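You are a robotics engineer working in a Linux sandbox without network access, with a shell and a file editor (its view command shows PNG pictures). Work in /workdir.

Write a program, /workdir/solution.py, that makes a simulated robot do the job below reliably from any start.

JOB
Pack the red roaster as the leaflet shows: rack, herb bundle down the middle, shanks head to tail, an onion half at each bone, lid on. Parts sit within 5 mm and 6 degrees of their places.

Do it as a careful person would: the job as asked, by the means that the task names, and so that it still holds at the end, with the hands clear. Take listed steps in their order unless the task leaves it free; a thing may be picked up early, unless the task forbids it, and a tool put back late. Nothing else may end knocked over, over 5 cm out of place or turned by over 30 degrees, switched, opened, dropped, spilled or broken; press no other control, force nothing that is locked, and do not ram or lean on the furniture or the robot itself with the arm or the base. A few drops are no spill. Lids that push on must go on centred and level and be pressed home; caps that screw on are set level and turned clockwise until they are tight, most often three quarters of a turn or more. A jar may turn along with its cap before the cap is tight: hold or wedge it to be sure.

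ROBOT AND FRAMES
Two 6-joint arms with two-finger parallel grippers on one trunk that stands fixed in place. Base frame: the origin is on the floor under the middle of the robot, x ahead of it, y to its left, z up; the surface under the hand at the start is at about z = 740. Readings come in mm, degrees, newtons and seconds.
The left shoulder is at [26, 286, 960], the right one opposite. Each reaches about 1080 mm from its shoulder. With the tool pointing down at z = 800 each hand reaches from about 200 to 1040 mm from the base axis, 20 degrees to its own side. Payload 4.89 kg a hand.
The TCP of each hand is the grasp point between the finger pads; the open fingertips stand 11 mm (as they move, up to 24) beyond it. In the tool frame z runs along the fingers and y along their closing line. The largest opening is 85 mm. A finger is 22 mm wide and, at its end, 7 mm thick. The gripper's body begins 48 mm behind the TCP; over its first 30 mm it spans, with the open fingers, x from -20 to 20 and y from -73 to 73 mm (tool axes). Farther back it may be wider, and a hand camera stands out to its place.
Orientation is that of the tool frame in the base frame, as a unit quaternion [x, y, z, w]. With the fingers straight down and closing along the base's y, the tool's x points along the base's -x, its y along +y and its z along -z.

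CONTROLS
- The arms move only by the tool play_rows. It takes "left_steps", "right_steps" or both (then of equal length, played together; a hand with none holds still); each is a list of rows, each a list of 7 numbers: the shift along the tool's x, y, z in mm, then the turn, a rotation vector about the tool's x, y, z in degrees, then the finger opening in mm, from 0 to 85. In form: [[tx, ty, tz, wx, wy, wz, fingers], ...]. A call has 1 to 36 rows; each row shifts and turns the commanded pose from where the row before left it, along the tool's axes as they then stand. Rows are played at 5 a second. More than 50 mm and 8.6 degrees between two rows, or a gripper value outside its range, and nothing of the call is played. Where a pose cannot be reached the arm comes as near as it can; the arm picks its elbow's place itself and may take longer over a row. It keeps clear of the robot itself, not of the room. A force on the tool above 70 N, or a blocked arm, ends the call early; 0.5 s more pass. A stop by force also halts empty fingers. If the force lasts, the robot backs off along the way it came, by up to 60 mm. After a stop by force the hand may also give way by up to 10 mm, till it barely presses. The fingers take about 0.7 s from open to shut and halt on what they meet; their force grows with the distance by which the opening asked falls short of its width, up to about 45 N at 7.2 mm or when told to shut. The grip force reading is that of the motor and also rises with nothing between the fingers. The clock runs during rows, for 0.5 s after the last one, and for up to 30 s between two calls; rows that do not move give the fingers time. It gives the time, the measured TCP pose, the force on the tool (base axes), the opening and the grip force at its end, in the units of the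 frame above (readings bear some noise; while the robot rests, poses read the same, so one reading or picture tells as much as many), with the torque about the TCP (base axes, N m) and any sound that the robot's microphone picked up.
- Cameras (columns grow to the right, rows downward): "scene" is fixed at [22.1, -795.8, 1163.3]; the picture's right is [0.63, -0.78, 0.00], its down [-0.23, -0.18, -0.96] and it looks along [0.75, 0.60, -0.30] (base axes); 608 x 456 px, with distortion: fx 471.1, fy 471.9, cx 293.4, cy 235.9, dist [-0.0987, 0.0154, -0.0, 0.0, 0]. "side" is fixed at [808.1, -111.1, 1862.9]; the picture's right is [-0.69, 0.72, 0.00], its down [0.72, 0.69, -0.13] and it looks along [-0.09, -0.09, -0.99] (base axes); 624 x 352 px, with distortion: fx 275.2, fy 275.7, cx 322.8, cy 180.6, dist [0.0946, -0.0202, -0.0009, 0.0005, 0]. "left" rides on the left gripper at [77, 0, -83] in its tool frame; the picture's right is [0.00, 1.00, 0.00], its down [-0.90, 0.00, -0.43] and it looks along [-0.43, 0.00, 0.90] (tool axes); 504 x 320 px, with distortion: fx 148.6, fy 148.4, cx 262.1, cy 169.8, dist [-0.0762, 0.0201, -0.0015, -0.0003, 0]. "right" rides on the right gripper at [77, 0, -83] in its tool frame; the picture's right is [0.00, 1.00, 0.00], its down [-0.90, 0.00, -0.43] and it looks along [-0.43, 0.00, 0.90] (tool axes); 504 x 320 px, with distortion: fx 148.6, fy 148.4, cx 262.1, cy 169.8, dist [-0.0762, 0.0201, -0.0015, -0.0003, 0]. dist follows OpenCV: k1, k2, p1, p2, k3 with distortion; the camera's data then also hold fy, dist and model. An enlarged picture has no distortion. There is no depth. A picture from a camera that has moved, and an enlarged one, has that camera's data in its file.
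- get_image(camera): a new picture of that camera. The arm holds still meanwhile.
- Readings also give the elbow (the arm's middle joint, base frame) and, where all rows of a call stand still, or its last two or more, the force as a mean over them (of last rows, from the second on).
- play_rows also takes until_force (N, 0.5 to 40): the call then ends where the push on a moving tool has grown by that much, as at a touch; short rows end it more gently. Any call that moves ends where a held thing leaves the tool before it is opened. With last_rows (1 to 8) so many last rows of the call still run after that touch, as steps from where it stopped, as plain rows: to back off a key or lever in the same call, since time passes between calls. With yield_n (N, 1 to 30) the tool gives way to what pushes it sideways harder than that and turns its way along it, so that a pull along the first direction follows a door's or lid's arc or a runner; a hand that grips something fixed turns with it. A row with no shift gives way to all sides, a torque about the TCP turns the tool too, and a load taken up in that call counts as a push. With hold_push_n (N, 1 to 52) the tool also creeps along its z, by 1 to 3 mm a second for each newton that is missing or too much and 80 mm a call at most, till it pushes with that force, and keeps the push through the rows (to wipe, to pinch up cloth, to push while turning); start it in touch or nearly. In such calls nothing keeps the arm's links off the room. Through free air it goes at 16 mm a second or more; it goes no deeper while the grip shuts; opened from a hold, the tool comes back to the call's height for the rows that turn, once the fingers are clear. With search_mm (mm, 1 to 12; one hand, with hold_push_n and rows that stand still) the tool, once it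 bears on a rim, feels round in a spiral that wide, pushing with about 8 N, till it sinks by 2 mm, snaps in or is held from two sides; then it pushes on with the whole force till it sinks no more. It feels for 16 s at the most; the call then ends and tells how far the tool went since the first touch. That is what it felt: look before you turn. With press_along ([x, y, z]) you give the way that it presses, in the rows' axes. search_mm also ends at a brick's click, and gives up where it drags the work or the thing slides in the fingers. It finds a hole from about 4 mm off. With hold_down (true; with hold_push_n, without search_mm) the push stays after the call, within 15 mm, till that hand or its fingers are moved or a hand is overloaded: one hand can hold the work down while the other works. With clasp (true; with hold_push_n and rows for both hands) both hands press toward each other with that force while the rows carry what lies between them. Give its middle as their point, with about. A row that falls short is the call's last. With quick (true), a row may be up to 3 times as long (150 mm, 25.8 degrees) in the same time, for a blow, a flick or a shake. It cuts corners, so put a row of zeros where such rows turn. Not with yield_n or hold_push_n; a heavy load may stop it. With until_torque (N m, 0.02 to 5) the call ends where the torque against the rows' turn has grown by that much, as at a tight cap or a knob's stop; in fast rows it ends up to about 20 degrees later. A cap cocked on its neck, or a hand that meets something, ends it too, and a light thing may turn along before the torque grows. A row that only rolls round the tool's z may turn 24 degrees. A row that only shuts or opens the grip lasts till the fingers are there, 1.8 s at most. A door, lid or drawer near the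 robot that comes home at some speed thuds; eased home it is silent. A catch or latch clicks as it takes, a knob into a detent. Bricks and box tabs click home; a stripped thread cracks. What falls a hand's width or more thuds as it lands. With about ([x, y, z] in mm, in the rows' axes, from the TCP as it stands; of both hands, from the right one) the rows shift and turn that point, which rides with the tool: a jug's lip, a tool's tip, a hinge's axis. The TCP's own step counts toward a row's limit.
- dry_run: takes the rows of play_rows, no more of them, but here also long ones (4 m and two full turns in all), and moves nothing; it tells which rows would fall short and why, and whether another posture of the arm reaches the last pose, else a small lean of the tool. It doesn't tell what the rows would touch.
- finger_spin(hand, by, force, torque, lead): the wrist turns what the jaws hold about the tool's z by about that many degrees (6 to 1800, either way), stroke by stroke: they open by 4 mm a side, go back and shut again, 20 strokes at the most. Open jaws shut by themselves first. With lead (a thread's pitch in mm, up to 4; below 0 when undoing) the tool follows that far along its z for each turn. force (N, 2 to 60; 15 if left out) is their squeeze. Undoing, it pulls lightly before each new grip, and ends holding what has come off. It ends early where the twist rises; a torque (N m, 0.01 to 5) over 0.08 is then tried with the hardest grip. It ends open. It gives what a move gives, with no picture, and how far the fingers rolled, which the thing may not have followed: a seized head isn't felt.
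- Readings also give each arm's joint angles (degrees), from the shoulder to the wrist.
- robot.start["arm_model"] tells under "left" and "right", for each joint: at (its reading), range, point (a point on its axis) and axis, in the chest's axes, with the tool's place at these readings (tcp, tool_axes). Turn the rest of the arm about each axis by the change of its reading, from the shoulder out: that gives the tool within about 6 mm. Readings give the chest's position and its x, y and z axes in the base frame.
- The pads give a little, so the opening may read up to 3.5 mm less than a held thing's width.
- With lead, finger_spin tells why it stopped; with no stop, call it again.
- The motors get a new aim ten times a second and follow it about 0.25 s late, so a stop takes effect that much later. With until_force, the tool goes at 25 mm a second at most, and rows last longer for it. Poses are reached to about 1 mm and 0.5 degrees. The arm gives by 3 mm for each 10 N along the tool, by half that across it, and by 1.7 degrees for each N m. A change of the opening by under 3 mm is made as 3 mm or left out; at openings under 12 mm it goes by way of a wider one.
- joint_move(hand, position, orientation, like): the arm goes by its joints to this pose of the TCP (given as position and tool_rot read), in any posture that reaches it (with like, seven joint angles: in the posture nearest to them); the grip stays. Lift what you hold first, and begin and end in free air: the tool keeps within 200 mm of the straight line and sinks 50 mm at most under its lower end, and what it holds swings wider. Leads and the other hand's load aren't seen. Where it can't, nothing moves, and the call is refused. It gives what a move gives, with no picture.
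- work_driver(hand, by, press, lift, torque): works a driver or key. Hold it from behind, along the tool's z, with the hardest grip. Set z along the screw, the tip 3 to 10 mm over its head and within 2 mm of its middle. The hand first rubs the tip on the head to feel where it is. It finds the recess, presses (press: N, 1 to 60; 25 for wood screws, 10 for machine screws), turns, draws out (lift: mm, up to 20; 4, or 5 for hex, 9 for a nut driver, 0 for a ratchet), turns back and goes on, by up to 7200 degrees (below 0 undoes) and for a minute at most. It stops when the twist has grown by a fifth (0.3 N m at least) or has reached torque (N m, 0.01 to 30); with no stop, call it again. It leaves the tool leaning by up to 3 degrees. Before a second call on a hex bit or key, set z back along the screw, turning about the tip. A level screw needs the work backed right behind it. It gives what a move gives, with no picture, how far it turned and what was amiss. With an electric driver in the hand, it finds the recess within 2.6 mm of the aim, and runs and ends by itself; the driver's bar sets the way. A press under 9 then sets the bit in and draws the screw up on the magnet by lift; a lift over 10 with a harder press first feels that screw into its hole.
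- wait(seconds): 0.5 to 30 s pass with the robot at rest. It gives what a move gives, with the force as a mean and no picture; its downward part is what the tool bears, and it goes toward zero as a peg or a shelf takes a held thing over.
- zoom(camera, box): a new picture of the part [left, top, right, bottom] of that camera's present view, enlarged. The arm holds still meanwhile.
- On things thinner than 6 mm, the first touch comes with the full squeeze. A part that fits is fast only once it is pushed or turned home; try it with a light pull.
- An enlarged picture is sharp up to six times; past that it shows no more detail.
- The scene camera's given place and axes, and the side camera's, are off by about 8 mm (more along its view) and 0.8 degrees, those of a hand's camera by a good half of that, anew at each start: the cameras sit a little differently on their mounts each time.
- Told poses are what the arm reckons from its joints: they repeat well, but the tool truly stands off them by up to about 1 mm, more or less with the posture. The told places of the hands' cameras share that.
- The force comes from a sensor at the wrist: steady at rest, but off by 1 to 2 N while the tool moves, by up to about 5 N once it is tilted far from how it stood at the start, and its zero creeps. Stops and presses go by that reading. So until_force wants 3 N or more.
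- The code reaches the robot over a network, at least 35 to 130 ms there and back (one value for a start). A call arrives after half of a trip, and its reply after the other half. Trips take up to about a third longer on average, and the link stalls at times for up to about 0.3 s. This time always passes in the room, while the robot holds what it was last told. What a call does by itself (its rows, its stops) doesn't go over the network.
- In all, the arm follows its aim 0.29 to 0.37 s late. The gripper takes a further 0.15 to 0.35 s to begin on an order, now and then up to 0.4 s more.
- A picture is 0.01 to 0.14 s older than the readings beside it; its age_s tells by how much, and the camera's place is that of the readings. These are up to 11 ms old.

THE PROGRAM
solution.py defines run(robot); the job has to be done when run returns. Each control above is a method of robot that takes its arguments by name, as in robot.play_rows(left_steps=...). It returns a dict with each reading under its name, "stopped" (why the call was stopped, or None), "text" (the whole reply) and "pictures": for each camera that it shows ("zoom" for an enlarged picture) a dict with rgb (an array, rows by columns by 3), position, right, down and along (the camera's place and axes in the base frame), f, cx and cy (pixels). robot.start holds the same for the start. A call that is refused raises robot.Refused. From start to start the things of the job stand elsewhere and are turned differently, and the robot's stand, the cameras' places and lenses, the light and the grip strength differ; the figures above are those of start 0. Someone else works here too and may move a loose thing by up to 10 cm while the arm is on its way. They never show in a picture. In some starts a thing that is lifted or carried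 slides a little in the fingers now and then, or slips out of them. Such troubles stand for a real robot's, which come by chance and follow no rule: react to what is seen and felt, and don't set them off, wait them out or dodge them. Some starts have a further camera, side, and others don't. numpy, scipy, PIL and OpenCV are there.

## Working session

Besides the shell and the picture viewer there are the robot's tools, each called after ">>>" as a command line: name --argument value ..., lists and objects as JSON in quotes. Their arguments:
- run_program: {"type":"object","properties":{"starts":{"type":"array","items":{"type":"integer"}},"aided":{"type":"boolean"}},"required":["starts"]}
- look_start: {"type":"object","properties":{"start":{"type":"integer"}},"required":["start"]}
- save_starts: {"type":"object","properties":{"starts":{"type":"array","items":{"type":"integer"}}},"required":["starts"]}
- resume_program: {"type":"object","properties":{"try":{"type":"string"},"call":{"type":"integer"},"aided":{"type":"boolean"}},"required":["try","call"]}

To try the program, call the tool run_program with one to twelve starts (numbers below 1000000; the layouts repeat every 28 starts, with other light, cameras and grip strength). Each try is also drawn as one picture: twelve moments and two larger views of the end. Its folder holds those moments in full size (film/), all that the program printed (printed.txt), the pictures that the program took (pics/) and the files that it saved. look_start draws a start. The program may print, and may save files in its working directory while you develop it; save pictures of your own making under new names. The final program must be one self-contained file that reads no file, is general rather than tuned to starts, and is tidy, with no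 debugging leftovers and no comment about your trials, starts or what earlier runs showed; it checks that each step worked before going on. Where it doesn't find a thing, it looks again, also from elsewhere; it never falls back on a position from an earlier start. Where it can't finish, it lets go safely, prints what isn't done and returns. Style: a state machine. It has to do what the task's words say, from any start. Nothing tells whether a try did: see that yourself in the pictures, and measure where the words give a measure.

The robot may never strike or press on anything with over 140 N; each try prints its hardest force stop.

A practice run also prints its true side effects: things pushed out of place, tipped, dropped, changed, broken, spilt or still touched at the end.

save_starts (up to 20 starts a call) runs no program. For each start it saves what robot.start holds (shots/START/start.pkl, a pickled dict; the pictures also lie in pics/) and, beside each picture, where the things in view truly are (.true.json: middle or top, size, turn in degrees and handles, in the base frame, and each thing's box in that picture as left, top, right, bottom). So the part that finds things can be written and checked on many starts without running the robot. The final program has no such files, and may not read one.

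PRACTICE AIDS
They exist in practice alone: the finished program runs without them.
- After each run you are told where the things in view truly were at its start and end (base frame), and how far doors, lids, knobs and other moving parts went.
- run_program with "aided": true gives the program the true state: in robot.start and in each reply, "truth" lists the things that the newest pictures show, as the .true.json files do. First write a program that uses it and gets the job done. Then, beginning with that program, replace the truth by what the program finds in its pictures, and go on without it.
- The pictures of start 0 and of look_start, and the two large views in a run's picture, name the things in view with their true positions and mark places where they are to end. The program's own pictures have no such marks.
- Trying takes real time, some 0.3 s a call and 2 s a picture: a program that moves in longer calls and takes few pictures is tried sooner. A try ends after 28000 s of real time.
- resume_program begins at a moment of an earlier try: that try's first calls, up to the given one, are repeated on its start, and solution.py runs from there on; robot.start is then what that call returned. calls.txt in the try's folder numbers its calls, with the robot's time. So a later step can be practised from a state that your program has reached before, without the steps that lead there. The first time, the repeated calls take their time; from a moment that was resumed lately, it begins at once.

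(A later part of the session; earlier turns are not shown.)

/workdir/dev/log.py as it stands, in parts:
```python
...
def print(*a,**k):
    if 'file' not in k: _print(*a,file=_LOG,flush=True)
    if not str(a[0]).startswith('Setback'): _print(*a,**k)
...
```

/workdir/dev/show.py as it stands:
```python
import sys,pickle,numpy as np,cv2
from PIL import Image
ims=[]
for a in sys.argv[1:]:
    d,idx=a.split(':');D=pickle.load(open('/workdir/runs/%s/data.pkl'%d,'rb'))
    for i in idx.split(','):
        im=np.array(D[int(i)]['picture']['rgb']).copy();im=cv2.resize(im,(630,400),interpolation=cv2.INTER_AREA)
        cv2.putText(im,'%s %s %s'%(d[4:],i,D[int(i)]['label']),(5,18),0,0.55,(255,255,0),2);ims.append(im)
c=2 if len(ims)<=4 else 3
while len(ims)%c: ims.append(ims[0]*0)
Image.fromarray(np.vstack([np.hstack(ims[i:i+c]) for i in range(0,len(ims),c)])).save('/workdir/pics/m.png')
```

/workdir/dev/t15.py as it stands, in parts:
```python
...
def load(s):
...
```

>>> run_program --starts '[218,222,201,205,208,213]' --aided true

```text
start 218: the program ran to its end; ended at 814 s after 382 calls; force stops 0; side effects: none; picture: runs/037_start218/film.png
truly, at the start (base frame, mm): red roaster middle [852.0, -262.0, 784.0], turned -88.0 degrees; roasting rack middle [835.0, -75.0, 771.0], turned -90.0 degrees; seared lamb shank middle [689.0, 148.0, 778.0], turned 180.0 degrees; red onion half middle [791.0, 151.0, 766.0], turned 99.0 degrees; seared lamb shank middle [743.0, 64.0, 778.0], turned 0.0 degrees; red onion half middle [865.0, 64.0, 766.0], turned -90.0 degrees; herb bundle middle [883.0, 158.0, 761.0], turned 54.0 degrees; red roaster lid middle [854.0, -503.0, 770.0], turned -89.0 degrees; white prep board middle [835.0, 103.0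, 746.0], turned -90.0 degrees
truly, at the end (base frame, mm): red roaster middle [852.0, -262.0, 784.0], turned -88.0 degrees; roasting rack middle [853.0, -262.0, 775.0], turned -88.0 degrees; seared lamb shank middle [689.0, 148.0, 778.0], turned 180.0 degrees; red onion half middle [791.0, 151.0, 766.0], turned 99.0 degrees; seared lamb shank middle [743.0, 64.0, 778.0], turned 0.0 degrees; red onion half middle [920.0, -222.0, 767.0], turned -83.0 degrees; herb bundle middle [848.0, -263.0, 762.0], turned 91.0 degrees; red roaster lid middle [854.0, -503.0, 770.0], turned -89.0 degrees
The herb bundle is not where it was.
The roaster is packed.

start 222: the program ran to its end; ended at 870 s after 402 calls; force stops 0; side effects: none; picture: runs/037_start222/film.png
truly, at the start (base frame, mm): red roaster middle [829.0, -225.0, 784.0], turned -89.0 degrees; roasting rack middle [863.0, -27.0, 771.0], turned -92.0 degrees; seared lamb shank middle [771.0, 218.0, 778.0], turned 32.0 degrees; red onion half middle [928.0, 197.0, 766.0], turned 160.0 degrees; seared lamb shank middle [784.0, 117.0, 778.0], turned 1.0 degrees; red onion half middle [925.0, 110.0, 766.0], turned -40.0 degrees; herb bundle middle [1020.0, 181.0, 761.0], turned -45.0 degrees; red roaster lid middle [846.0, -443.0, 770.0], turned -93.0 degrees; white prep board middle [875.0, 158.0, 746.0], turned -89.0 degrees
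truly, at the end (base frame, mm): red roaster middle [829.0, -225.0, 784.0], turned -89.0 degrees; roasting rack middle [828.0, -225.0, 775.0], turned -89.0 degrees; seared lamb shank middle [771.0, 218.0, 778.0], turned 32.0 degrees; red onion half middle [928.0, 197.0, 766.0], turned 160.0 degrees; seared lamb shank middle [784.0, 117.0, 778.0], turned 1.0 degrees; red onion half middle [899.0, -187.0, 767.0], turned 130.0 degrees; herb bundle middle [829.0, -225.0, 762.0], turned -90.0 degrees; red roaster lid middle [846.0, -443.0, 770.0], turned -93.0 degrees
The roaster is packed.

start 201: the program ran to its end; ended at 756 s after 353 calls; force stops 0; side effects: none; picture: runs/037_start201/film.png
truly, at the start (base frame, mm): red roaster middle [788.0, -135.0, 784.0], turned -90.0 degrees; roasting rack middle [724.0, 67.0, 771.0], turned 98.0 degrees; seared lamb shank middle [678.0, 317.0, 778.0], turned -177.0 degrees; red onion half middle [876.0, 319.0, 766.0], turned 40.0 degrees; seared lamb shank middle [675.0, 212.0, 778.0], turned -16.0 degrees; red onion half middle [889.0, 159.0, 760.0], turned 169.0 degrees; herb bundle middle [983.0, 187.0, 749.0], turned -69.0 degrees; red roaster lid middle [779.0, -339.0, 770.0], turned -88.0 degrees; white prep board middle [785.0, 255.0, 746.0], turned -89.0 degrees
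truly, at the end (base frame, mm): red roaster middle [788.0, -135.0, 784.0], turned -90.0 degrees; roasting rack middle [789.0, -134.0, 775.0], turned 90.0 degrees; seared lamb shank middle [678.0, 317.0, 778.0], turned -177.0 degrees; red onion half middle [876.0, 319.0, 766.0], turned 40.0 degrees; seared lamb shank middle [675.0, 212.0, 778.0], turned -16.0 degrees; red onion half middle [795.0, -80.0, 773.0], turned 43.0 degrees; herb bundle middle [717.0, 63.0, 749.0], turned -61.0 degrees; red roaster lid middle [779.0, -339.0, 770.0], turned -88.0 degrees
Cannot go on: dev: stuck
Not in place: herb bundle, far onion half

start 205: the program ran to its end; ended at 674 s after 313 calls; force stops 0; side effects: none; picture: runs/037_start205/film.png
truly, at the start (base frame, mm): red roaster middle [754.0, -318.0, 784.0], turned -90.0 degrees; roasting rack middle [783.0, -129.0, 771.0], turned -91.0 degrees; seared lamb shank middle [696.0, 95.0, 778.0], turned 0.0 degrees; red onion half middle [800.0, 92.0, 766.0], turned 2.0 degrees; seared lamb shank middle [696.0, 17.0, 778.0], turned 0.0 degrees; red onion half middle [818.0, 17.0, 766.0], turned -90.0 degrees; herb bundle middle [942.0, 58.0, 761.0], turned -55.0 degrees; red roaster lid middle [824.0, -527.0, 770.0], turned -87.0 degrees; white prep board middle [788.0, 56.0, 746.0], turned -90.0 degrees
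truly, at the end (base frame, mm): red roaster middle [754.0, -318.0, 784.0], turned -90.0 degrees; roasting rack middle [755.0, -316.0, 775.0], turned 92.0 degrees; seared lamb shank middle [696.0, 95.0, 778.0], turned 0.0 degrees; red onion half middle [800.0, 92.0, 766.0], turned 2.0 degrees; seared lamb shank middle [696.0, 17.0, 778.0], turned 0.0 degrees; red onion half middle [765.0, -262.0, 772.0], turned 43.0 degrees; herb bundle middle [683.0, -133.0, 749.0], turned -61.0 degrees; red roaster lid middle [824.0, -527.0, 770.0], turned -87.0 degrees
Cannot go on: dev: stuck
Not in place: herb bundle, far onion half

start 208: the program ran to its end; ended at 1111 s after 521 calls; force stops 0; side effects: none; picture: runs/037_start208/film.png
truly, at the start (base frame, mm): red roaster middle [791.0, -267.0, 784.0], turned -92.0 degrees; roasting rack middle [817.0, -73.0, 771.0], turned -91.0 degrees; seared lamb shank middle [705.0, 144.0, 778.0], turned 1.0 degrees; red onion half middle [820.0, 132.0, 766.0], turned 91.0 degrees; seared lamb shank middle [625.0, -24.0, 766.0], turned -88.0 degrees; red onion half middle [765.0, 73.0, 766.0], turned -90.0 degrees; herb bundle middle [948.0, 59.0, 761.0], turned 58.0 degrees; red roaster lid middle [787.0, -479.0, 770.0], turned -90.0 degrees; white prep board middle [797.0, 106.0, 746.0], turned -89.0 degrees
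truly, at the end (base frame, mm): red roaster middle [825.0, -312.0, 784.0], turned -99.0 degrees; roasting rack middle [825.0, -311.0, 775.0], turned -99.0 degrees; seared lamb shank middle [705.0, 144.0, 778.0], turned 1.0 degrees; red onion half middle [820.0, 132.0, 766.0], turned 91.0 degrees; seared lamb shank middle [625.0, -24.0, 766.0], turned -88.0 degrees; red onion half middle [750.0, -339.0, 767.0], turned -90.0 degrees; herb bundle middle [822.0, -313.0, 762.0], turned -99.0 degrees; red roaster lid middle [787.0, -486.0, 770.0], turned -92.0 degrees
The herb bundle is not where it was.
The roaster is packed.

start 213: the program ran to its end; ended at 653 s after 304 calls; force stops 0; side effects: none; picture: runs/037_start213/film.png
truly, at the start (base frame, mm): red roaster middle [821.0, -163.0, 784.0], turned -88.0 degrees; roasting rack middle [822.0, 25.0, 771.0], turned -90.0 degrees; seared lamb shank middle [757.0, 282.0, 778.0], turned 117.0 degrees; red onion half middle [912.0, 262.0, 766.0], turned 63.0 degrees; seared lamb shank middle [744.0, 170.0, 778.0], turned 1.0 degrees; red onion half middle [862.0, 148.0, 766.0], turned -177.0 degrees; herb bundle middle [980.0, 151.0, 761.0], turned -92.0 degrees; red roaster lid middle [781.0, -395.0, 770.0], turned -91.0 degrees
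truly, at the end (base frame, mm): red roaster middle [821.0, -163.0, 784.0], turned -88.0 degrees; roasting rack middle [821.0, -162.0, 775.0], turned -88.0 degrees; seared lamb shank middle [757.0, 282.0, 778.0], turned 117.0 degrees; red onion half middle [912.0, 262.0, 766.0], turned 63.0 degrees; seared lamb shank middle [744.0, 170.0, 778.0], turned 1.0 degrees; red onion half middle [889.0, -122.0, 767.0], turned -110.0 degrees; herb bundle middle [821.0, -163.0, 762.0], turned -88.0 degrees; red roaster lid middle [781.0, -395.0, 770.0], turned -91.0 degrees
The roaster is packed.
```

```bash
cd /workdir; python3 dev/sum.py runs/037_* | sed 's/scan(\])//g' | grep -E "^==|<|END" | cut -c1-200; for r in 201 205; do grep -E "draw|in: onion|plan hold" runs/037_start$r/log.txt | cut -c1-170 | tail -22; done
```

```text
== runs/037_start201
c98 p37 herb m[ 0.5,-0.0,-0.0 y-0.4 t0] x-0.0 room 12.0/12.0 R g0.91 f12.9 c0.85 h-2.2 <SLIP herb pushed to the wall> !herbLOST[3.0,-69.1,-1.9 y-0.4 t0] <the herb bundle is not where it was in the roa
c135 p48 herb <no grip on the herb bundle> =1
c184 p59 onion m[ 0.5,1.1,0.0 y0.0 t0] x-2.1 room 12.0/0.9 R g0.82 f37.5 c0.84 <SLIP forced at [ 90.5  17.9 135.2]> <dropped> scan('onion half ERR(-0.4,0.8,0.4 y0.0 t120)']) !onion~[-1.3,0.6,2.2 y0.0 
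c210 p68 onion x-17.9 room 1.2/12.0 R g0.95 <the fingers did not get to the onion half> !onion~[-1.5,0.6,2.0 y0.0 t120] =2
c221 p71 onion x-17.9 room 0.1/12.0 R <the fingers did not get to the onion half> !onion~[-0.7,1.0,0.3 y0.0 t120] =2
c248 p77 onion <no grip on the onion half> !onion~[-1.0,0.9,2.0 y0.0 t119] =1
c259 p79 onion x-18.6 room 0.3/12.0 R g0.94 <the fingers did not get to the onion half> !onion~[-0.2,0.8,-0.8 y0.0 t120] =1
c270 p82 onion x-18.6 room 0.2/12.0 R g0.97 <the fingers did not get to the onion half> !onion~[-0.1,0.6,-1.3 y0.0 t120] =1
c281 p85 onion x-15.6 room 4.3/12.0 R g0.98 <the fingers did not get to the onion half> !onion~[-1.9,0.5,2.3 y0.0 t120] =1 <no grip on the onion half> !onion~[-0.7,1.5,1.2 y0.0 t119] =1
c302 p90 onion x-13.6 room 1.2/12.0 R g0.95 <the fingers did not get to the onion half> !onion~[-0.5,1.1,0.5 y0.0 t119] =1
c313 p93 onion x-13.6 room -0.2/12.0 R g0.95 <the fingers did not get to the onion half> !onion~[-0.0,1.5,-1.4 y0.0 t120] =1
c324 p96 onion x-18.8 room 1.9/12.0 R g0.99 <the fingers did not get to the onion half> !onion~[0.5,1.9,-1.7 y0.0 t120] =1 <no grip on the onion half> !onion~[0.3,1.5,0.7 y0.0 t120] =1
c345 p101 onion x-13.8 room 0.9/5.0 R g1.00 <the fingers did not get to the onion half> <Cannot go on: dev: stuck> <Not in place: herb bundle, far onion half>
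END t=756 real 872 setbacks 50 transfers 20 pics 102
== runs/037_start205
c78 p27 herb m[ 0.1,0.9,0.0 y-0.2 t0] x-0.0 room 12.0/12.0 R g0.95 f14.0 c0.87 h-2.3 <SLIP herb pushed to the wall> !herbLOST[2.0,-68.7,-2.1 y-0.4 t0] <the herb bundle is not where it was in the roast
c115 p38 herb <no grip on the herb bundle> =1
c145 p45 onion m[ -0.9,0.8,0.0 y0.0 t0] x-2.1 room 12.0/0.8 R g0.77 f35.1 c0.84 <SLIP forced at [ 94.4  17.3 135. ]> <dropped> scan('onion half ERR(-2.0,-0.6,0.9 y0.0 t119)']) !onion~[-2.7,-1.5,2.5 y0
c170 p54 onion x-10.0 room 0.5/12.0 R g0.99 <the fingers did not get to the onion half> !onion~[-2.7,-0.4,1.3 y0.0 t119] =2
c181 p57 onion x-10.0 room 0.5/10.8 R g1.00 <the fingers did not get to the onion half> !onion~[-1.3,0.0,-0.2 y0.0 t120] =2
c192 p60 onion x-10.0 room 0.2/12.0 R g0.98 <the fingers did not get to the onion half> !onion~[-1.4,0.0,-0.6 y0.0 t120] =2
c203 p63 herb x-0.0 room 12.0/12.0 R g0.96 f14.4 c0.98 h-0.7 !onion~[-2.4,-0.9,2.3 y0.0 t120] =1 <no grip on the onion half> !onion~[-1.8,0.3,-0.0 y0.0 t120] =1
c232 p69 onion x-8.9 room 0.0/12.0 R g0.99 <the fingers did not get to the onion half> !onion~[-1.6,0.2,-0.7 y0.0 t120] =1
c243 p72 onion x-8.9 room -0.1/12.0 R g0.99 <the fingers did not get to the onion half> !onion~[-2.9,-0.5,2.1 y0.0 t120] =1
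c254 p75 onion x-8.9 room 0.3/12.0 R g0.98 <the fingers did not get to the onion half> !onion~[-1.6,0.4,-1.4 y0.0 t120] =1 <no grip on the onion half> !onion~[-1.0,0.4,-0.5 y0.0 t119] =1
c275 p80 onion x-18.6 room -0.2/12.0 R g0.97 <the fingers did not get to the onion half> !onion~[-1.1,0.5,-0.5 y0.0 t119] =1
c286 p83 onion x-18.6 room -0.2/12.0 R g0.96 <the fingers did not get to the onion half> !onion~[-1.6,0.8,0.3 y0.0 t119] =1
c297 p86 onion x-18.8 room -0.2/12.0 R <the fingers did not get to the onion half> !onion~[-2.0,0.4,1.8 y0.0 t119] =1 <no grip on the onion half> <Cannot go on: dev: stuck> <Not in place: herb bundle,
END t=674 real 799 setbacks 50 transfers 19 pics 88
== runs/037_start208
c67 p27 herb m[ 0.3,0.4,-0.0 y-0.3 t0] x-15.4 room 12.0/12.0 L g0.93 <the fingers have not closed on the herb bundle as they should>   =1
c93 p36 herb m[LOST  37.3,-86.6,-0.0 y-1.3 t0] <The herb bundle is not where it was.> scan('herb bundle ERR(1.3,0.8,-2.5 y0.2 t0)'])   =1
c134 p50 herb m[ -0.6,0.4,-0.0 y-0.2 t0] x-0.0 room 12.0/12.0 R g0.95 f14.1 c0.77 h-4.4 <SLIP herb pushed to the wall> !herbLOST[1.0,68.8,-4.2 y-0.4 t0] <the herb bundle is not where it was in the roa
c179 p65 herb <no grip on the herb bundle> scan('shank ERR(-1.7,0.1,-0.5 y0.9 t1)']) =1
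c213 p74 onion m[ -1.5,-0.2,0.0 y0.0 t0] x-2.1 room 12.0/1.0 R g0.91 f30.0 c0.73 <SLIP forced at [ 98.1 -21.  134.7]> <dropped> scan('onion half ERR(-0.9,-0.4,-0.0 y0.0 t120)']) !onion~[-0.7,0.6,-1.2 
c297 p98 onion m[ -0.5,-0.0,0.0 y0.0 t0] x-2.1 room 12.0/1.0 R g0.95 f30.5 c0.79 <SLIP forced at [ 95.6 -19.6 135. ]> <dropped> scan('onion half ERR(-0.5,0.1,-2.9 y0.0 t120)']) !onion~[-0.8,-0.2,-0.5 
c340 p111 onion x-7.7 room 3.6/12.0 R <the fingers did not get to the onion half> !onion~[-0.3,-0.4,-0.7 y0.0 t120] =1
c349 p113 onion x-7.7 room 3.2/12.0 R g1.00 <the fingers did not get to the onion half> !onion~[-0.8,-0.6,-0.8 y0.0 t120] =1
c360 p116 onion x-7.7 room 1.4/12.0 R <the fingers did not get to the onion half> !onion~[-1.1,-0.5,-0.4 y0.0 t120] =1 <no grip on the onion half> !onion~[-0.6,-0.5,1.2 y0.0 t119] =1
c379 p120 onion x17.9 room -0.2/12.0 R <the fingers did not get to the onion half> !onion~[-0.6,-0.3,-0.3 y0.0 t119] =1
c388 p122 onion x16.9 room -1.8/12.0 R g0.95 <the onion half has moved> !onion~[-0.6,-0.5,-0.2 y0.0 t119] =1
c398 p125 onion x16.9 room -0.2/12.0 R <the fingers did not get to the onion half> !onion~[-0.8,-0.8,0.1 y0.0 t119] =1
c407 p127 onion x16.9 room -0.1/12.0 R <the fingers did not get to the onion half> !onion~[-0.5,-0.4,-0.7 y0.0 t119] =1 <no grip on the onion half> !onion~[1.2,0.9,5.0 y0.0 t180] =1
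c427 p131 onion x-15.6 room 1.5/12.0 R g0.96 <the fingers did not get to the onion half> !onion~[-2.2,-2.1,4.4 y0.0 t180] =1
c497 p149 onion m[ -1.1,-0.1,0.0 y0.0 t0] x-2.1 room 12.0/1.0 R g0.98 f27.3 c0.74 h-0.3 =3 <The roaster is packed.>
END t=1111 real 1316 setbacks 15 transfers 27 pics 156
== runs/037_start213
c78 p27 herb m[ -0.4,-1.8,-0.0 y-0.6 t0] x-0.0 room 12.0/12.0 R g0.94 f16.3 c0.89 h-0.5 <SLIP herb pushed to the wall> !herbLOST[-6.2,67.6,-0.3 y-0.4 t0] <the herb bundle is not where it was in the ro
c115 p38 herb <no grip on the herb bundle> =1
c164 p49 onion m[ -0.1,-1.3,0.0 y0.0 t0] x-2.1 room 12.0/1.0 R g0.81 f21.1 c0.89 <SLIP forced at [-93.  -22.  134.2]> <dropped> scan('onion half ERR(-0.8,-1.0,0.9 y0.0 t119)']) !onion~[0.1,0.3,2.2 y0.
c208 p62 onion m[~ 0.3,-0.9,-0.7 y0.0 t120] x-13.8 room 12.0/12.0 R g1.00 f20.9 c0.95 <SLIP after 15.0s moved [-10.9  -3.4   8.5] set_down> <the onion half has left the hand> scan('onion half ERR(-0.6
c233 p70 onion m[ -0.3,-0.8,0.0 y0.0 t0] x-2.1 room 12.0/1.0 R g0.81 f21.7 c0.87 <SLIP forced at [-93.2   9.9 136.4]> <dropped> scan('onion half ERR(0.2,-2.1,-1.7 y0.0 t120)']) !onion~[0.2,-1.3,1.1 y0
c280 p85 onion m[ -0.9,-1.0,0.0 y0.0 t0] x-2.1 room 12.0/1.0 R g0.82 f21.7 c0.87 h0.0 =3 <The roaster is packed.>
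END t=653 real 769 setbacks 5 transfers 13 pics 92
== runs/037_start218
c59 p23 herb m[ 0.9,1.5,0.0 y-0.5 t0] x-0.0 room 12.0/12.0 L g0.95 <the fingers have not closed on the herb bundle as they should> =1
c77 p28 herb m[LOST  -24.1,62.5,0.0 y1.5 t0] <The herb bundle is not where it was.> scan('herb bundle ERR(-0.4,0.2,0.0 y-0.6 t0)']) =1
c110 p38 herb m[ -1.0,0.2,-0.0 y-0.8 t0] x-0.0 room 12.0/12.0 R g0.92 f11.4 c0.65 h-0.1 <SLIP herb pushed to the wall> !herbLOST[5.9,-70.5,0.1 y-1.8 t0] <the herb bundle is not where it was in the roa
c147 p49 herb <no grip on the herb bundle> =1
c177 p56 onion m[ -0.8,0.3,0.0 y0.0 t0] x-2.1 room 12.0/1.0 R g0.80 f41.6 c0.85 <SLIP forced at [ 94.3 -25.  134.8]> <dropped> scan('onion half ERR(-1.8,-0.7,1.8 y0.0 t180)']) !onion~[2.0,0.0,2.8 y0.0
c202 p65 onion x-7.3 room 6.4/12.0 R g0.97 <the fingers did not get to the onion half> !onion~[1.4,-0.1,2.6 y0.0 t180] =2
c253 p78 onion m[ -0.5,0.2,0.0 y0.0 t0] x-2.1 room 12.0/1.0 R g0.80 f37.6 <SLIP after 1.6s moved [ 0.3 -0.9 82.5] carry> <the held thing left the tool> scan('onion half ERR(-0.7,-0.3,-0.4 y0.0 t0)']) 
c274 p85 onion m[ -0.3,0.1,0.0 y0.0 t0] x-2.1 room 12.0/1.0 R g0.80 f33.0 c0.85 <SLIP after 7.3s moved [ 129.7 -195.8  120.8] carry> <SLIP forced at [ 38.7 -19.5 136.3]> <dropped> scan('onion half ERR
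c340 p105 onion m[ -0.9,0.2,0.0 y0.0 t0] x-2.1 room 12.0/1.0 R g1.00 f38.2 <SLIP after 2.5s moved [ -0.7   0.7 138.3] carry> <SOUND ['heard: thud']> <the held thing left the tool> scan('onion half ERR
c358 p112 onion m[ -0.2,0.2,0.0 y0.0 t0] x-2.1 room 12.0/1.0 R g0.79 f32.6 c0.82 h-0.3 =3 <The roaster is packed.>
END t=814 real 922 setbacks 8 transfers 19 pics 119
== runs/037_start222
c78 p27 herb m[ 0.3,-2.0,0.0 y-0.6 t0] x-0.0 room 12.0/12.0 R g0.96 f13.5 c0.83 h-0.1 <SLIP herb pushed to the wall> !herbLOST[-1.5,-70.7,0.1 y0.7 t0] <the herb bundle is not where it was in the roast
c115 p38 herb <no grip on the herb bundle> =1
c164 p49 onion m[ 1.0,-1.4,0.0 y0.0 t0] x-2.1 room 12.0/1.0 R g0.79 f17.5 <SLIP after 3.8s moved [ 73.3 -84.2 138. ] carry> <SOUND ['heard: thud']> <the held thing left the tool> scan('onion half ERR(
c184 p56 onion m[ 0.9,-1.9,0.0 y0.0 t0] x-2.1 room 12.0/1.0 R g0.84 f16.9 c0.83 <SLIP forced at [ 93.2  23.1 135.3]> <dropped> scan('onion half ERR(-0.6,-2.2,0.9 y0.0 t0)']) =2
c227 p69 onion <no grip on the onion half> =1
c279 p82 onion m[ 0.9,-2.1,0.0 y0.0 t0] x-2.1 room 12.0/1.0 R g0.79 f19.6 c0.85 <SLIP forced at [ 26.6 -22.5 134.9]> <dropped> scan('onion half ERR(-0.9,-2.6,0.6 y0.0 t0)']) =1
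c304 p91 onion x0.0 room 12.0/12.0 R g0.77 f17.1 <SLIP after 7.9s moved [-66.5 164.3 128.8] carry> <the held thing left the tool> scan('onion half ERR(0.4,-0.3,1.4 y0.0 t180)']) =1
c378 p111 onion m[ 0.2,-1.1,0.0 y0.0 t0] x-2.1 room 12.0/1.0 R g0.78 f17.0 c0.85 h-0.0 =3 <The roaster is packed.>
END t=870 real 1012 setbacks 7 transfers 19 pics 118
   in: onion half (68.5,52.1,32.3 y121.4 p57.8 r132.7) TRUE (70.0,51.0,32.0 y177.0 p-0.0 r0.0) t120
   plan hold (-0.0,0.0,19.3 y0.0 p-0.0 r0.0) w19.5 goal (719.0,66.0,748.8 y30.0 p-0.0 r0.0) margins 8 8 room 12.0/12.0
   in: onion half (68.5,52.1,32.4 y-178.5 p67.8 r-173.4) TRUE (70.0,51.0,32.0 y177.0 p-0.0 r0.0) t120
   draw (876.7,-90.0,815.0 y22.5 p-0.0 r0.0) [-33.3 -13.8   0. ]
   in: onion half (57.2,54.4,34.0 y121.5 p58.5 r135.7) TRUE (59.0,54.0,32.0 y166.0 p-0.0 r0.0) t119
   plan hold (-18.6,0.0,-8.3 y180.0 p-80.0 r180.0) w45.5 goal (789.0,66.0,764.8 y-30.0 p48.0 r0.0) margins 2 8 room 0.3/12.0
   in: onion half (57.9,54.7,32.2 y123.7 p55.1 r139.4) TRUE (59.0,54.0,33.0 y166.0 p-0.0 r0.0) t120
   plan hold (-18.6,0.0,-8.3 y180.0 p-80.0 r180.0) w45.5 goal (789.0,66.0,764.8 y-30.0 p48.0 r0.0) margins 2 8 room 0.2/12.0
   in: onion half (57.9,54.5,31.6 y-178.8 p64.6 r-170.9) TRUE (59.0,54.0,33.0 y166.0 p-0.0 r0.0) t120
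   plan hold (-15.6,0.0,-15.5 y180.0 p-56.0 r180.0) w45.5 goal (789.0,66.0,760.3 y-59.2 p64.6 r-170.8) margins 2 8 room 4.3/12.0
   in: onion half (58.5,54.5,34.3 y-177.5 p69.9 r-168.9) TRUE (61.0,54.0,32.0 y166.0 p-0.0 r0.0) t120
   draw (873.5,-84.4,812.6 y67.5 p-0.0 r0.0) [-33.3 -13.8   0. ]
   in: onion half (35.2,55.9,33.1 y-178.6 p63.2 r-157.1) TRUE (36.0,55.0,32.0 y150.0 p-0.0 r0.0) t119
   plan hold (-13.6,0.0,-7.4 y180.0 p-80.0 r180.0) w45.5 goal (789.0,66.0,764.8 y-30.0 p48.0 r0.0) margins 2 8 room 1.2/12.0
   in: onion half (34.4,55.7,32.5 y-178.9 p61.7 r-158.1) TRUE (36.0,55.0,32.0 y150.0 p-0.0 r0.0) t119
   plan hold (-13.6,0.0,-7.4 y180.0 p-80.0 r180.0) w45.5 goal (789.0,66.0,764.8 y-30.0 p48.0 r0.0) margins 2 8 room -0.2/12.0
   in: onion half (36.9,56.2,30.6 y-179.1 p61.1 r-157.5) TRUE (38.0,55.0,32.0 y150.0 p-0.0 r0.0) t120
   plan hold (-18.8,0.0,-5.7 y180.0 p-88.0 r180.0) w45.5 goal (859.0,66.0,764.8 y-30.0 p48.0 r0.0) margins 2 8 room 1.9/12.0
   in: onion half (37.4,57.2,30.3 y121.9 p57.4 r147.5) TRUE (38.0,55.0,32.0 y150.0 p-0.0 r0.0) t120
   draw (858.7,-86.4,804.5 y22.5 p-0.0 r15.0) [-33.3 -13.8   0. ]
   in: onion half (8.7,56.0,32.7 y119.7 p62.0 r161.8) TRUE (9.0,55.0,32.0 y133.0 p-0.0 r0.0) t120
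   plan hold (-13.8,0.0,-3.6 y0.0 p-84.0 r0.0) w45.5 goal (789.0,66.0,764.8 y30.0 p48.0 r0.0) margins 8 8 room 0.9/5.0
   in: onion half (65.7,53.2,31.8 y179.9 p61.2 r154.6) TRUE (67.0,53.0,32.0 y-179.0 p-0.0 r0.0) t120
   plan hold (-10.0,0.0,-21.0 y180.0 p-32.0 r180.0) w45.5 goal (683.9,-129.3,760.3 y149.6 p61.2 r154.6) margins 2 8 room 0.2/12.0
   in: onion half (65.6,52.8,31.3 y176.7 p66.0 r151.0) TRUE (67.0,53.0,32.0 y-179.0 p-0.0 r0.0) t120
   plan hold (-0.0,0.0,19.3 y0.0 p-0.0 r0.0) w19.5 goal (683.9,-129.3,748.8 y30.0 p-0.0 r0.0) margins 8 8 room 12.0/12.0
   in: onion half (64.5,52.3,34.3 y174.2 p68.7 r146.7) TRUE (67.0,53.0,32.0 y-179.0 p-0.0 r0.0) t120
   draw (836.5,-272.8,818.1 y22.5 p-0.0 r0.0) [-33.3 -13.8   0. ]
   in: onion half (66.2,49.2,33.0 y176.1 p68.7 r157.3) TRUE (68.0,49.0,33.0 y167.0 p-0.0 r0.0) t120
   plan hold (-8.9,0.0,-15.6 y180.0 p-40.0 r180.0) w45.5 goal (753.9,-129.3,760.4 y-34.1 p68.7 r157.3) margins 2 8 room 0.0/12.0
   in: onion half (66.3,49.2,32.3 y176.7 p67.6 r156.8) TRUE (68.0,49.0,33.0 y167.0 p-0.0 r0.0) t120
   plan hold (-8.9,0.0,-15.6 y180.0 p-40.0 r180.0) w45.5 goal (753.9,-129.3,760.4 y-63.5 p67.6 r156.8) margins 2 8 room -0.1/12.0
   in: onion half (65.1,48.5,35.1 y170.6 p71.9 r151.0) TRUE (68.0,49.0,33.0 y167.0 p-0.0 r0.0) t120
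   plan hold (-8.9,0.0,-15.6 y180.0 p-40.0 r180.0) w45.5 goal (753.9,-129.3,760.6 y-69.4 p71.9 r151.0) margins 2 8 room 0.3/12.0
   in: onion half (66.7,49.4,31.6 y176.2 p67.9 r158.2) TRUE (68.0,49.0,33.0 y167.0 p-0.0 r0.0) t120
   draw (845.4,-288.1,807.1 y-0.0 p-0.0 r15.0) [-36.   0.   0.]
   in: onion half (34.6,57.3,31.5 y-179.7 p63.1 r-176.7) TRUE (36.0,57.0,32.0 y149.0 p-0.0 r0.0) t119
   plan hold (-18.6,0.0,-8.3 y180.0 p-80.0 r180.0) w45.5 goal (753.9,-129.3,764.8 y-30.0 p48.0 r0.0) margins 2 8 room -0.2/12.0
   in: onion half (34.6,57.3,31.5 y-179.7 p63.5 r-176.7) TRUE (36.0,57.0,32.0 y149.0 p-0.0 r0.0) t119
   plan hold (-18.6,0.0,-8.3 y180.0 p-80.0 r180.0) w45.5 goal (753.9,-129.3,764.8 y-30.0 p48.0 r0.0) margins 2 8 room -0.2/12.0
   in: onion half (34.3,57.6,32.3 y-179.4 p64.0 r-175.5) TRUE (36.0,57.0,32.0 y149.0 p-0.0 r0.0) t119
   plan hold (-18.8,0.0,-5.7 y180.0 p-88.0 r180.0) w45.5 goal (823.9,-129.3,764.8 y-30.0 p48.0 r0.0) margins 2 8 room -0.2/12.0
   in: onion half (33.9,57.2,33.8 y-178.9 p66.4 r-173.9) TRUE (36.0,57.0,32.0 y149.0 p-0.0 r0.0) t119
   draw (818.6,-269.5,808.0 y22.5 p-0.0 r15.0) [-33.3 -13.8   0. ]
```

```bash
cd /workdir && grep -B7 "did not get to the onion" runs/035_start199/log.txt | grep -vE "^(GRASP|MAKE)" | cut -c1-210 | tail -24; for r in 201 205 208; do echo $r; grep -B7 "did not get to the onion" runs/037_start$r/log.txt | grep -E "plan hold|#" | cut -c1-170 | head -18; done
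```

```text
   fit1 onion half pic 197 share 0.81 delta [ 0.4  0.5 -0.1 -0.1 -0.2 -4.2]  ERR(-0.7,-0.4,-1.0 y0.0 t62) guess  ERR(-0.6,-0.9,-0.9 y0.0 t62)
    #716 r 24 rows ask 49.5 -> [892.4, -187.4, 837.6] F [1.6, -2.6, 0.5] w 50.0 f 0.1 stopped in row 3 (right hand): the force on the tool changed by as much as was asked; the 
Setback: the fingers did not get to the onion half
--
   refit onion half True NOTLEVEL (856.2,92.6,771.9 y60.4 p-59.7 r-175.5)  ERR(0.2,-0.4,-0.1 y0.0 t120) share 0.99 free (856.2,92.6,771.9 y60.4 p-59.7 r-175.5)
   plan hold (13.6,0.0,-7.4 y180.0 p80.0 r180.0) w45.5 goal (772.0,-42.1,764.8 y150.0 p-48.0 r0.0) margins 8 8 room 12.0/12.0
    #884 r 20 rows ask 61.5 -> [812.2, 95.7, 833.4] F [1.7, -0.5, -0.2] w 62.1 f 0.1 
   fit1 onion half pic 243 share 0.99 delta [-1.8  0.7  0.4  0.  -0.  -0.3]  ERR(1.8,-1.2,-1.0 y0.0 t120) guess  ERR(0.2,-0.4,-0.1 y0.0 t120)
    #886 r 25 rows ask 61.5 -> [843.4, 95.1, 789.5] F [0.9, 0.3, 1.7] w 62.1 f 0.1 stopped in row 25 (right hand): the force on the tool changed by as much as was asked; the
Setback: the fingers did not get to the onion half
--
   refit onion half True NOTLEVEL (856.3,92.7,771.9 y60.4 p-59.6 r-174.2)  ERR(0.3,-0.3,-0.1 y0.0 t120) share 0.97 free (856.3,92.7,771.9 y60.4 p-59.6 r-174.2)
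   plan hold (-13.6,0.0,-7.4 y180.0 p-80.0 r180.0) w45.5 goal (772.0,-42.1,764.8 y0.0 p48.0 r0.0) margins 3 8 room 12.0/12.0
    #899 r 20 rows ask 51.5 -> [813.7, 94.3, 832.5] F [1.2, -0.5, 0.0] w 52.0 f 0.0 
   fit1 onion half pic 248 share 0.99 delta [ 0.   0.4 -0.1 -0.  -0.   0.5]  ERR(-0.1,-0.4,-0.3 y0.0 t120) guess  ERR(0.3,-0.3,-0.1 y0.0 t120)
    #901 r 24 rows ask 51.5 -> [846.5, 95.7, 788.0] F [0.9, 0.0, 0.1] w 52.0 f 0.0 stopped in row 24 (right hand): the force on the tool changed by as much as was asked; the
Setback: the fingers did not get to the onion half
--
   refit onion half True NOTLEVEL (857.2,92.9,771.2 y-120.0 p60.1 r175.1)  ERR(0.2,-0.1,0.2 y0.0 t119) share 0.94 free (857.2,92.9,771.2 y-120.0 p60.1 r175.1)
   plan hold (-13.6,0.0,-7.4 y180.0 p-80.0 r180.0) w45.5 goal (772.0,-42.1,764.8 y30.0 p48.0 r0.0) margins 2 8 room 12.0/12.0
    #914 r 20 rows ask 49.5 -> [813.4, 94.2, 833.5] F [2.1, -0.4, 0.3] w 50.0 f 0.1 
   fit1 onion half pic 253 share 1.00 delta [-0.4  0.4 -0.1 -0.  -0.   0.3]  ERR(-0.4,-0.0,0.3 y0.0 t119) guess  ERR(0.2,-0.1,0.2 y0.0 t119)
    #916 r 25 rows ask 49.5 -> [847.0, 96.1, 787.9] F [1.4, -0.3, 0.1] w 50.0 f 0.2 stopped in row 25 (right hand): the force on the tool changed by as much as was asked; the
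Setback: the fingers did not get to the onion half
201
   plan hold (-17.9,0.0,-10.8 y180.0 p-72.0 r180.0) w45.5 goal (719.0,66.0,760.3 y-177.7 p57.2 r133.8) margins 2 8 room 1.2/12.0
    #212 r 21 rows ask 49.5 -> [828.5, -133.2, 834.1] F [-0.6, -1.9, -1.6] w 49.6 f 0.2 stopped in row 21 (right hand): the force on the tool changed by as much as was as
    #214 r 25 rows ask 49.5 -> [828.9, -132.3, 834.0] F [-0.9, -0.8, -0.8] w 49.6 f 0.1 stopped in row 2 (right hand): the force on the tool changed by as much as was ask
   plan hold (-17.9,0.0,-10.8 y180.0 p-72.0 r180.0) w45.5 goal (719.0,66.0,760.4 y178.5 p58.9 r130.1) margins 3 8 room 0.1/12.0
    #223 r 21 rows ask 51.5 -> [827.5, -134.3, 835.5] F [-0.6, -1.5, -1.3] w 51.7 f 0.1 stopped in row 21 (right hand): the force on the tool changed by as much as was as
   plan hold (-18.6,0.0,-8.3 y180.0 p-80.0 r180.0) w45.5 goal (789.0,66.0,764.8 y-30.0 p48.0 r0.0) margins 2 8 room 0.3/12.0
    #261 r 20 rows ask 49.5 -> [817.8, -127.1, 831.8] F [-1.2, -1.3, 1.0] w 49.6 f 0.1 
    #263 r 24 rows ask 49.5 -> [818.8, -125.1, 830.1] F [-1.4, 0.5, -0.2] w 49.6 f 0.1 stopped in row 3 (right hand): the force on the tool changed by as much as was aske
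   plan hold (-18.6,0.0,-8.3 y180.0 p-80.0 r180.0) w45.5 goal (789.0,66.0,764.8 y-30.0 p48.0 r0.0) margins 2 8 room 0.2/12.0
    #272 r 21 rows ask 49.5 -> [818.0, -126.1, 832.0] F [-0.9, -1.0, 0.2] w 49.6 f 0.0 stopped in row 21 (right hand): the force on the tool changed by as much as was ask
    #274 r 25 rows ask 49.5 -> [818.9, -124.6, 830.7] F [-2.1, -1.1, -0.6] w 49.6 f 0.1 stopped in row 3 (right hand): the force on the tool changed by as much as was ask
   plan hold (-15.6,0.0,-15.5 y180.0 p-56.0 r180.0) w45.5 goal (789.0,66.0,760.3 y-59.2 p64.6 r-170.8) margins 2 8 room 4.3/12.0
    #283 r 24 rows ask 49.5 -> [793.5, -123.8, 817.6] F [-0.2, -2.5, -1.5] w 49.6 f 0.0 
    #285 r 25 rows ask 49.5 -> [823.4, -99.6, 792.7] F [0.6, -1.7, -0.1] w 49.6 f 0.1 stopped in row 21 (right hand): the force on the tool changed by as much as was aske
   plan hold (-13.6,0.0,-7.4 y180.0 p-80.0 r180.0) w45.5 goal (789.0,66.0,764.8 y-30.0 p48.0 r0.0) margins 2 8 room 1.2/12.0
    #304 r 23 rows ask 49.5 -> [774.5, -111.9, 819.5] F [-1.1, -2.0, -1.7] w 49.6 f 0.1 
    #306 r 24 rows ask 49.5 -> [801.3, -95.6, 794.9] F [0.3, -0.6, -1.3] w 49.6 f 0.1 stopped in row 18 (right hand): the force on the tool changed by as much as was aske
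   plan hold (-13.6,0.0,-7.4 y180.0 p-80.0 r180.0) w45.5 goal (789.0,66.0,764.8 y-30.0 p48.0 r0.0) margins 2 8 room -0.2/12.0
205
   plan hold (-10.0,0.0,-21.0 y180.0 p-32.0 r180.0) w45.5 goal (683.9,-129.3,760.4 y171.7 p67.4 r147.8) margins 2 8 room 0.5/12.0
    #172 r 17 rows ask 49.5 -> [813.1, -304.3, 843.7] F [1.0, 2.4, 3.8] w 49.6 f 0.2 
    #174 r 25 rows ask 49.5 -> [812.6, -301.9, 840.1] F [1.0, 2.2, 4.5] w 49.6 f 0.0 stopped in row 5 (right hand): the force on the tool changed by as much as was asked;
   plan hold (-10.0,0.0,-21.0 y180.0 p-32.0 r180.0) w45.5 goal (683.9,-129.3,760.5 y170.0 p68.4 r144.9) margins 3 8 room 0.5/10.8
    #183 r 19 rows ask 51.5 -> [813.9, -314.5, 835.0] F [2.1, 2.6, 4.1] w 51.7 f 0.0 
    #185 r 24 rows ask 51.5 -> [812.7, -308.7, 826.9] F [1.8, 2.8, 3.4] w 51.7 f 0.1 stopped in row 7 (right hand): the force on the tool changed by as much as was asked;
   plan hold (-10.0,0.0,-21.0 y180.0 p-32.0 r180.0) w45.5 goal (683.9,-129.3,760.3 y149.6 p61.2 r154.6) margins 2 8 room 0.2/12.0
    #194 r 19 rows ask 49.5 -> [812.9, -314.5, 834.5] F [1.9, 1.4, 3.8] w 49.6 f 0.0 
    #196 r 24 rows ask 49.5 -> [811.7, -307.7, 826.1] F [1.8, 0.9, 3.4] w 49.6 f 0.1 stopped in row 7 (right hand): the force on the tool changed by as much as was asked;
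   plan hold (-8.9,0.0,-15.6 y180.0 p-40.0 r180.0) w45.5 goal (753.9,-129.3,760.4 y-34.1 p68.7 r157.3) margins 2 8 room 0.0/12.0
    #234 r 20 rows ask 49.5 -> [812.2, -317.9, 830.5] F [1.9, 1.6, 4.0] w 49.1 f 0.0 
    #236 r 25 rows ask 49.5 -> [811.8, -313.6, 826.2] F [1.8, 3.1, 4.3] w 49.1 f 0.1 stopped in row 5 (right hand): the force on the tool changed by as much as was asked;
   plan hold (-8.9,0.0,-15.6 y180.0 p-40.0 r180.0) w45.5 goal (753.9,-129.3,760.4 y-63.5 p67.6 r156.8) margins 2 8 room -0.1/12.0
    #245 r 21 rows ask 49.5 -> [814.2, -317.1, 829.6] F [1.8, 1.5, 4.2] w 49.1 f 0.0 
    #247 r 24 rows ask 49.5 -> [813.6, -313.6, 826.0] F [1.7, 2.2, 3.9] w 49.1 f 0.0 stopped in row 4 (right hand): the force on the tool changed by as much as was asked;
   plan hold (-8.9,0.0,-15.6 y180.0 p-40.0 r180.0) w45.5 goal (753.9,-129.3,760.6 y-69.4 p71.9 r151.0) margins 2 8 room 0.3/12.0
    #256 r 19 rows ask 49.5 -> [814.6, -310.7, 836.0] F [1.6, 1.8, 3.3] w 49.1 f 0.1 
    #258 r 24 rows ask 49.5 -> [812.9, -306.0, 825.9] F [1.5, 0.8, 3.1] w 49.6 f 0.8 stopped in row 8 (right hand): the force on the tool changed by as much as was asked;
208
   plan hold (-7.7,0.0,-22.2 y180.0 p-24.0 r180.0) w45.5 goal (790.2,-72.6,760.3 y61.0 p57.8 r154.2) margins 3 8 room 3.6/12.0
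    #342 r 25 rows ask 51.5 -> [806.1, -258.5, 826.4] F [-2.2, 3.0, -2.0] w 51.7 f 0.1 stopped in row 24 (right hand): the force on the tool changed by as much as was ask
   plan hold (-7.7,0.0,-22.2 y180.0 p-24.0 r180.0) w45.5 goal (790.2,-72.6,760.3 y148.6 p57.8 r154.5) margins 3 8 room 3.2/12.0
    #351 r 25 rows ask 51.5 -> [820.3, -273.8, 812.3] F [-2.6, 2.0, 0.1] w 52.1 f 0.1 
    #353 r 24 rows ask 51.5 -> [820.1, -273.7, 811.8] F [-1.9, 2.2, -1.8] w 52.1 f 0.0 stopped in row 2 (right hand): the force on the tool changed by as much as was aske
   plan hold (-7.7,0.0,-22.2 y180.0 p-24.0 r180.0) w45.5 goal (790.2,-72.6,760.3 y-151.4 p57.1 r-151.5) margins 2 8 room 1.4/12.0
    #362 r 24 rows ask 49.5 -> [828.9, -293.8, 838.2] F [-1.9, 1.1, -2.5] w 50.0 f 0.1 stopped in row 20 (right hand): the force on the tool changed by as much as was ask
   plan hold (17.9,0.0,-10.8 y180.0 p72.0 r180.0) w45.5 goal (763.5,72.8,776.8 y-60.0 p-48.0 r0.0) margins 4 8 room -0.2/12.0
    #381 r 20 rows ask 53.5 -> [839.2, -308.8, 835.9] F [-2.0, 1.4, 0.4] w 53.5 f 0.0 stopped in row 20 (right hand): the force on the tool changed by as much as was aske
   plan hold (16.9,0.0,-13.3 y180.0 p64.0 r180.0) w45.5 goal (763.5,72.8,776.8 y-60.0 p-48.0 r0.0) margins 2 8 room -0.2/12.0
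    #400 r 21 rows ask 49.5 -> [839.7, -309.0, 833.1] F [-0.3, 2.0, 0.5] w 49.6 f 0.0 stopped in row 21 (right hand): the force on the tool changed by as much as was aske
   plan hold (16.9,0.0,-13.3 y180.0 p64.0 r180.0) w45.5 goal (763.5,72.8,776.8 y-60.0 p-48.0 r0.0) margins 2 8 room -0.1/12.0
    #409 r 21 rows ask 49.5 -> [840.3, -309.1, 833.5] F [-0.8, 2.3, -0.6] w 49.6 f 0.0 stopped in row 21 (right hand): the force on the tool changed by as much as was ask
   plan hold (-15.6,0.0,-15.5 y180.0 p-56.0 r180.0) w45.5 goal (790.2,-72.6,760.3 y-30.0 p68.0 r180.0) margins 2 8 room 1.5/12.0
    #429 r 19 rows ask 49.5 -> [788.3, -294.4, 835.5] F [-1.5, 2.3, -1.4] w 49.1 f 0.1 
    #431 r 25 rows ask 49.5 -> [789.3, -293.9, 834.7] F [-1.1, 2.7, -0.2] w 49.1 f 0.1 stopped in row 3 (right hand): the force on the tool changed by as much as was aske
```

```bash
cd /workdir && python3 dev/show.py 035_start199:241,243 037_start201:68,70 037_start205:54,56; grep -B22 "did not get to the onion" runs/035_start199/log.txt | grep -E "stock" | tail -9 | cut -c1-100; python3 - <<'EOF'
import pickle
D=pickle.load(open('/workdir/runs/035_start199/data.pkl','rb'))
for t in D[242]['truth']: print(t['name'],t['centre'],t['tilt'])
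for n,p,l in D[243]['things']: print(n,p[:3,3].round())
EOF
```

```text
   stock shank (814.0,-194.7,779.2 y-0.0 p0.0 r0.0)
   stock shank (870.7,-278.3,779.2 y-178.5 p-0.0 r-0.0)
   stock onion half (856.2,92.6,771.9 y60.4 p-59.7 r-175.5)
   stock herb bundle (842.0,-236.6,762.2 y1.2 p0.0 r0.0)
   stock shank (814.0,-194.2,779.2 y0.1 p-0.0 r0.0)
   stock shank (870.5,-277.8,779.2 y-178.2 p0.0 r-0.0)
   stock onion half (856.3,92.7,771.9 y60.4 p-59.6 r-174.2)
   stock herb bundle (842.3,-236.2,762.2 y1.2 p0.0 r-0.0)
red roaster [841.0, -236.0, 784.0] 0
roasting rack [840.0, -236.0, 775.0] 0
seared lamb shank [814.0, -194.0, 779.0] 0
red onion half [865.0, 192.0, 766.0] 0
seared lamb shank [870.0, -278.0, 779.0] 0
red onion half [856.0, 93.0, 772.0] 120
herb bundle [842.0, -236.0, 762.0] 120
red roaster lid [802.0, -440.0, 770.0] 0
white prep board [835.0, 153.0, 746.0] 0
onion half [863. 193. 766.]
roaster [ 841. -237.  740.]
lid [ 801. -441.  738.]
rack [ 840. -237.  753.]
shank [ 814. -195.  779.]
shank [ 871. -278.  779.]
onion half [856.  93. 772.]
herb bundle [ 842. -237.  762.]
```

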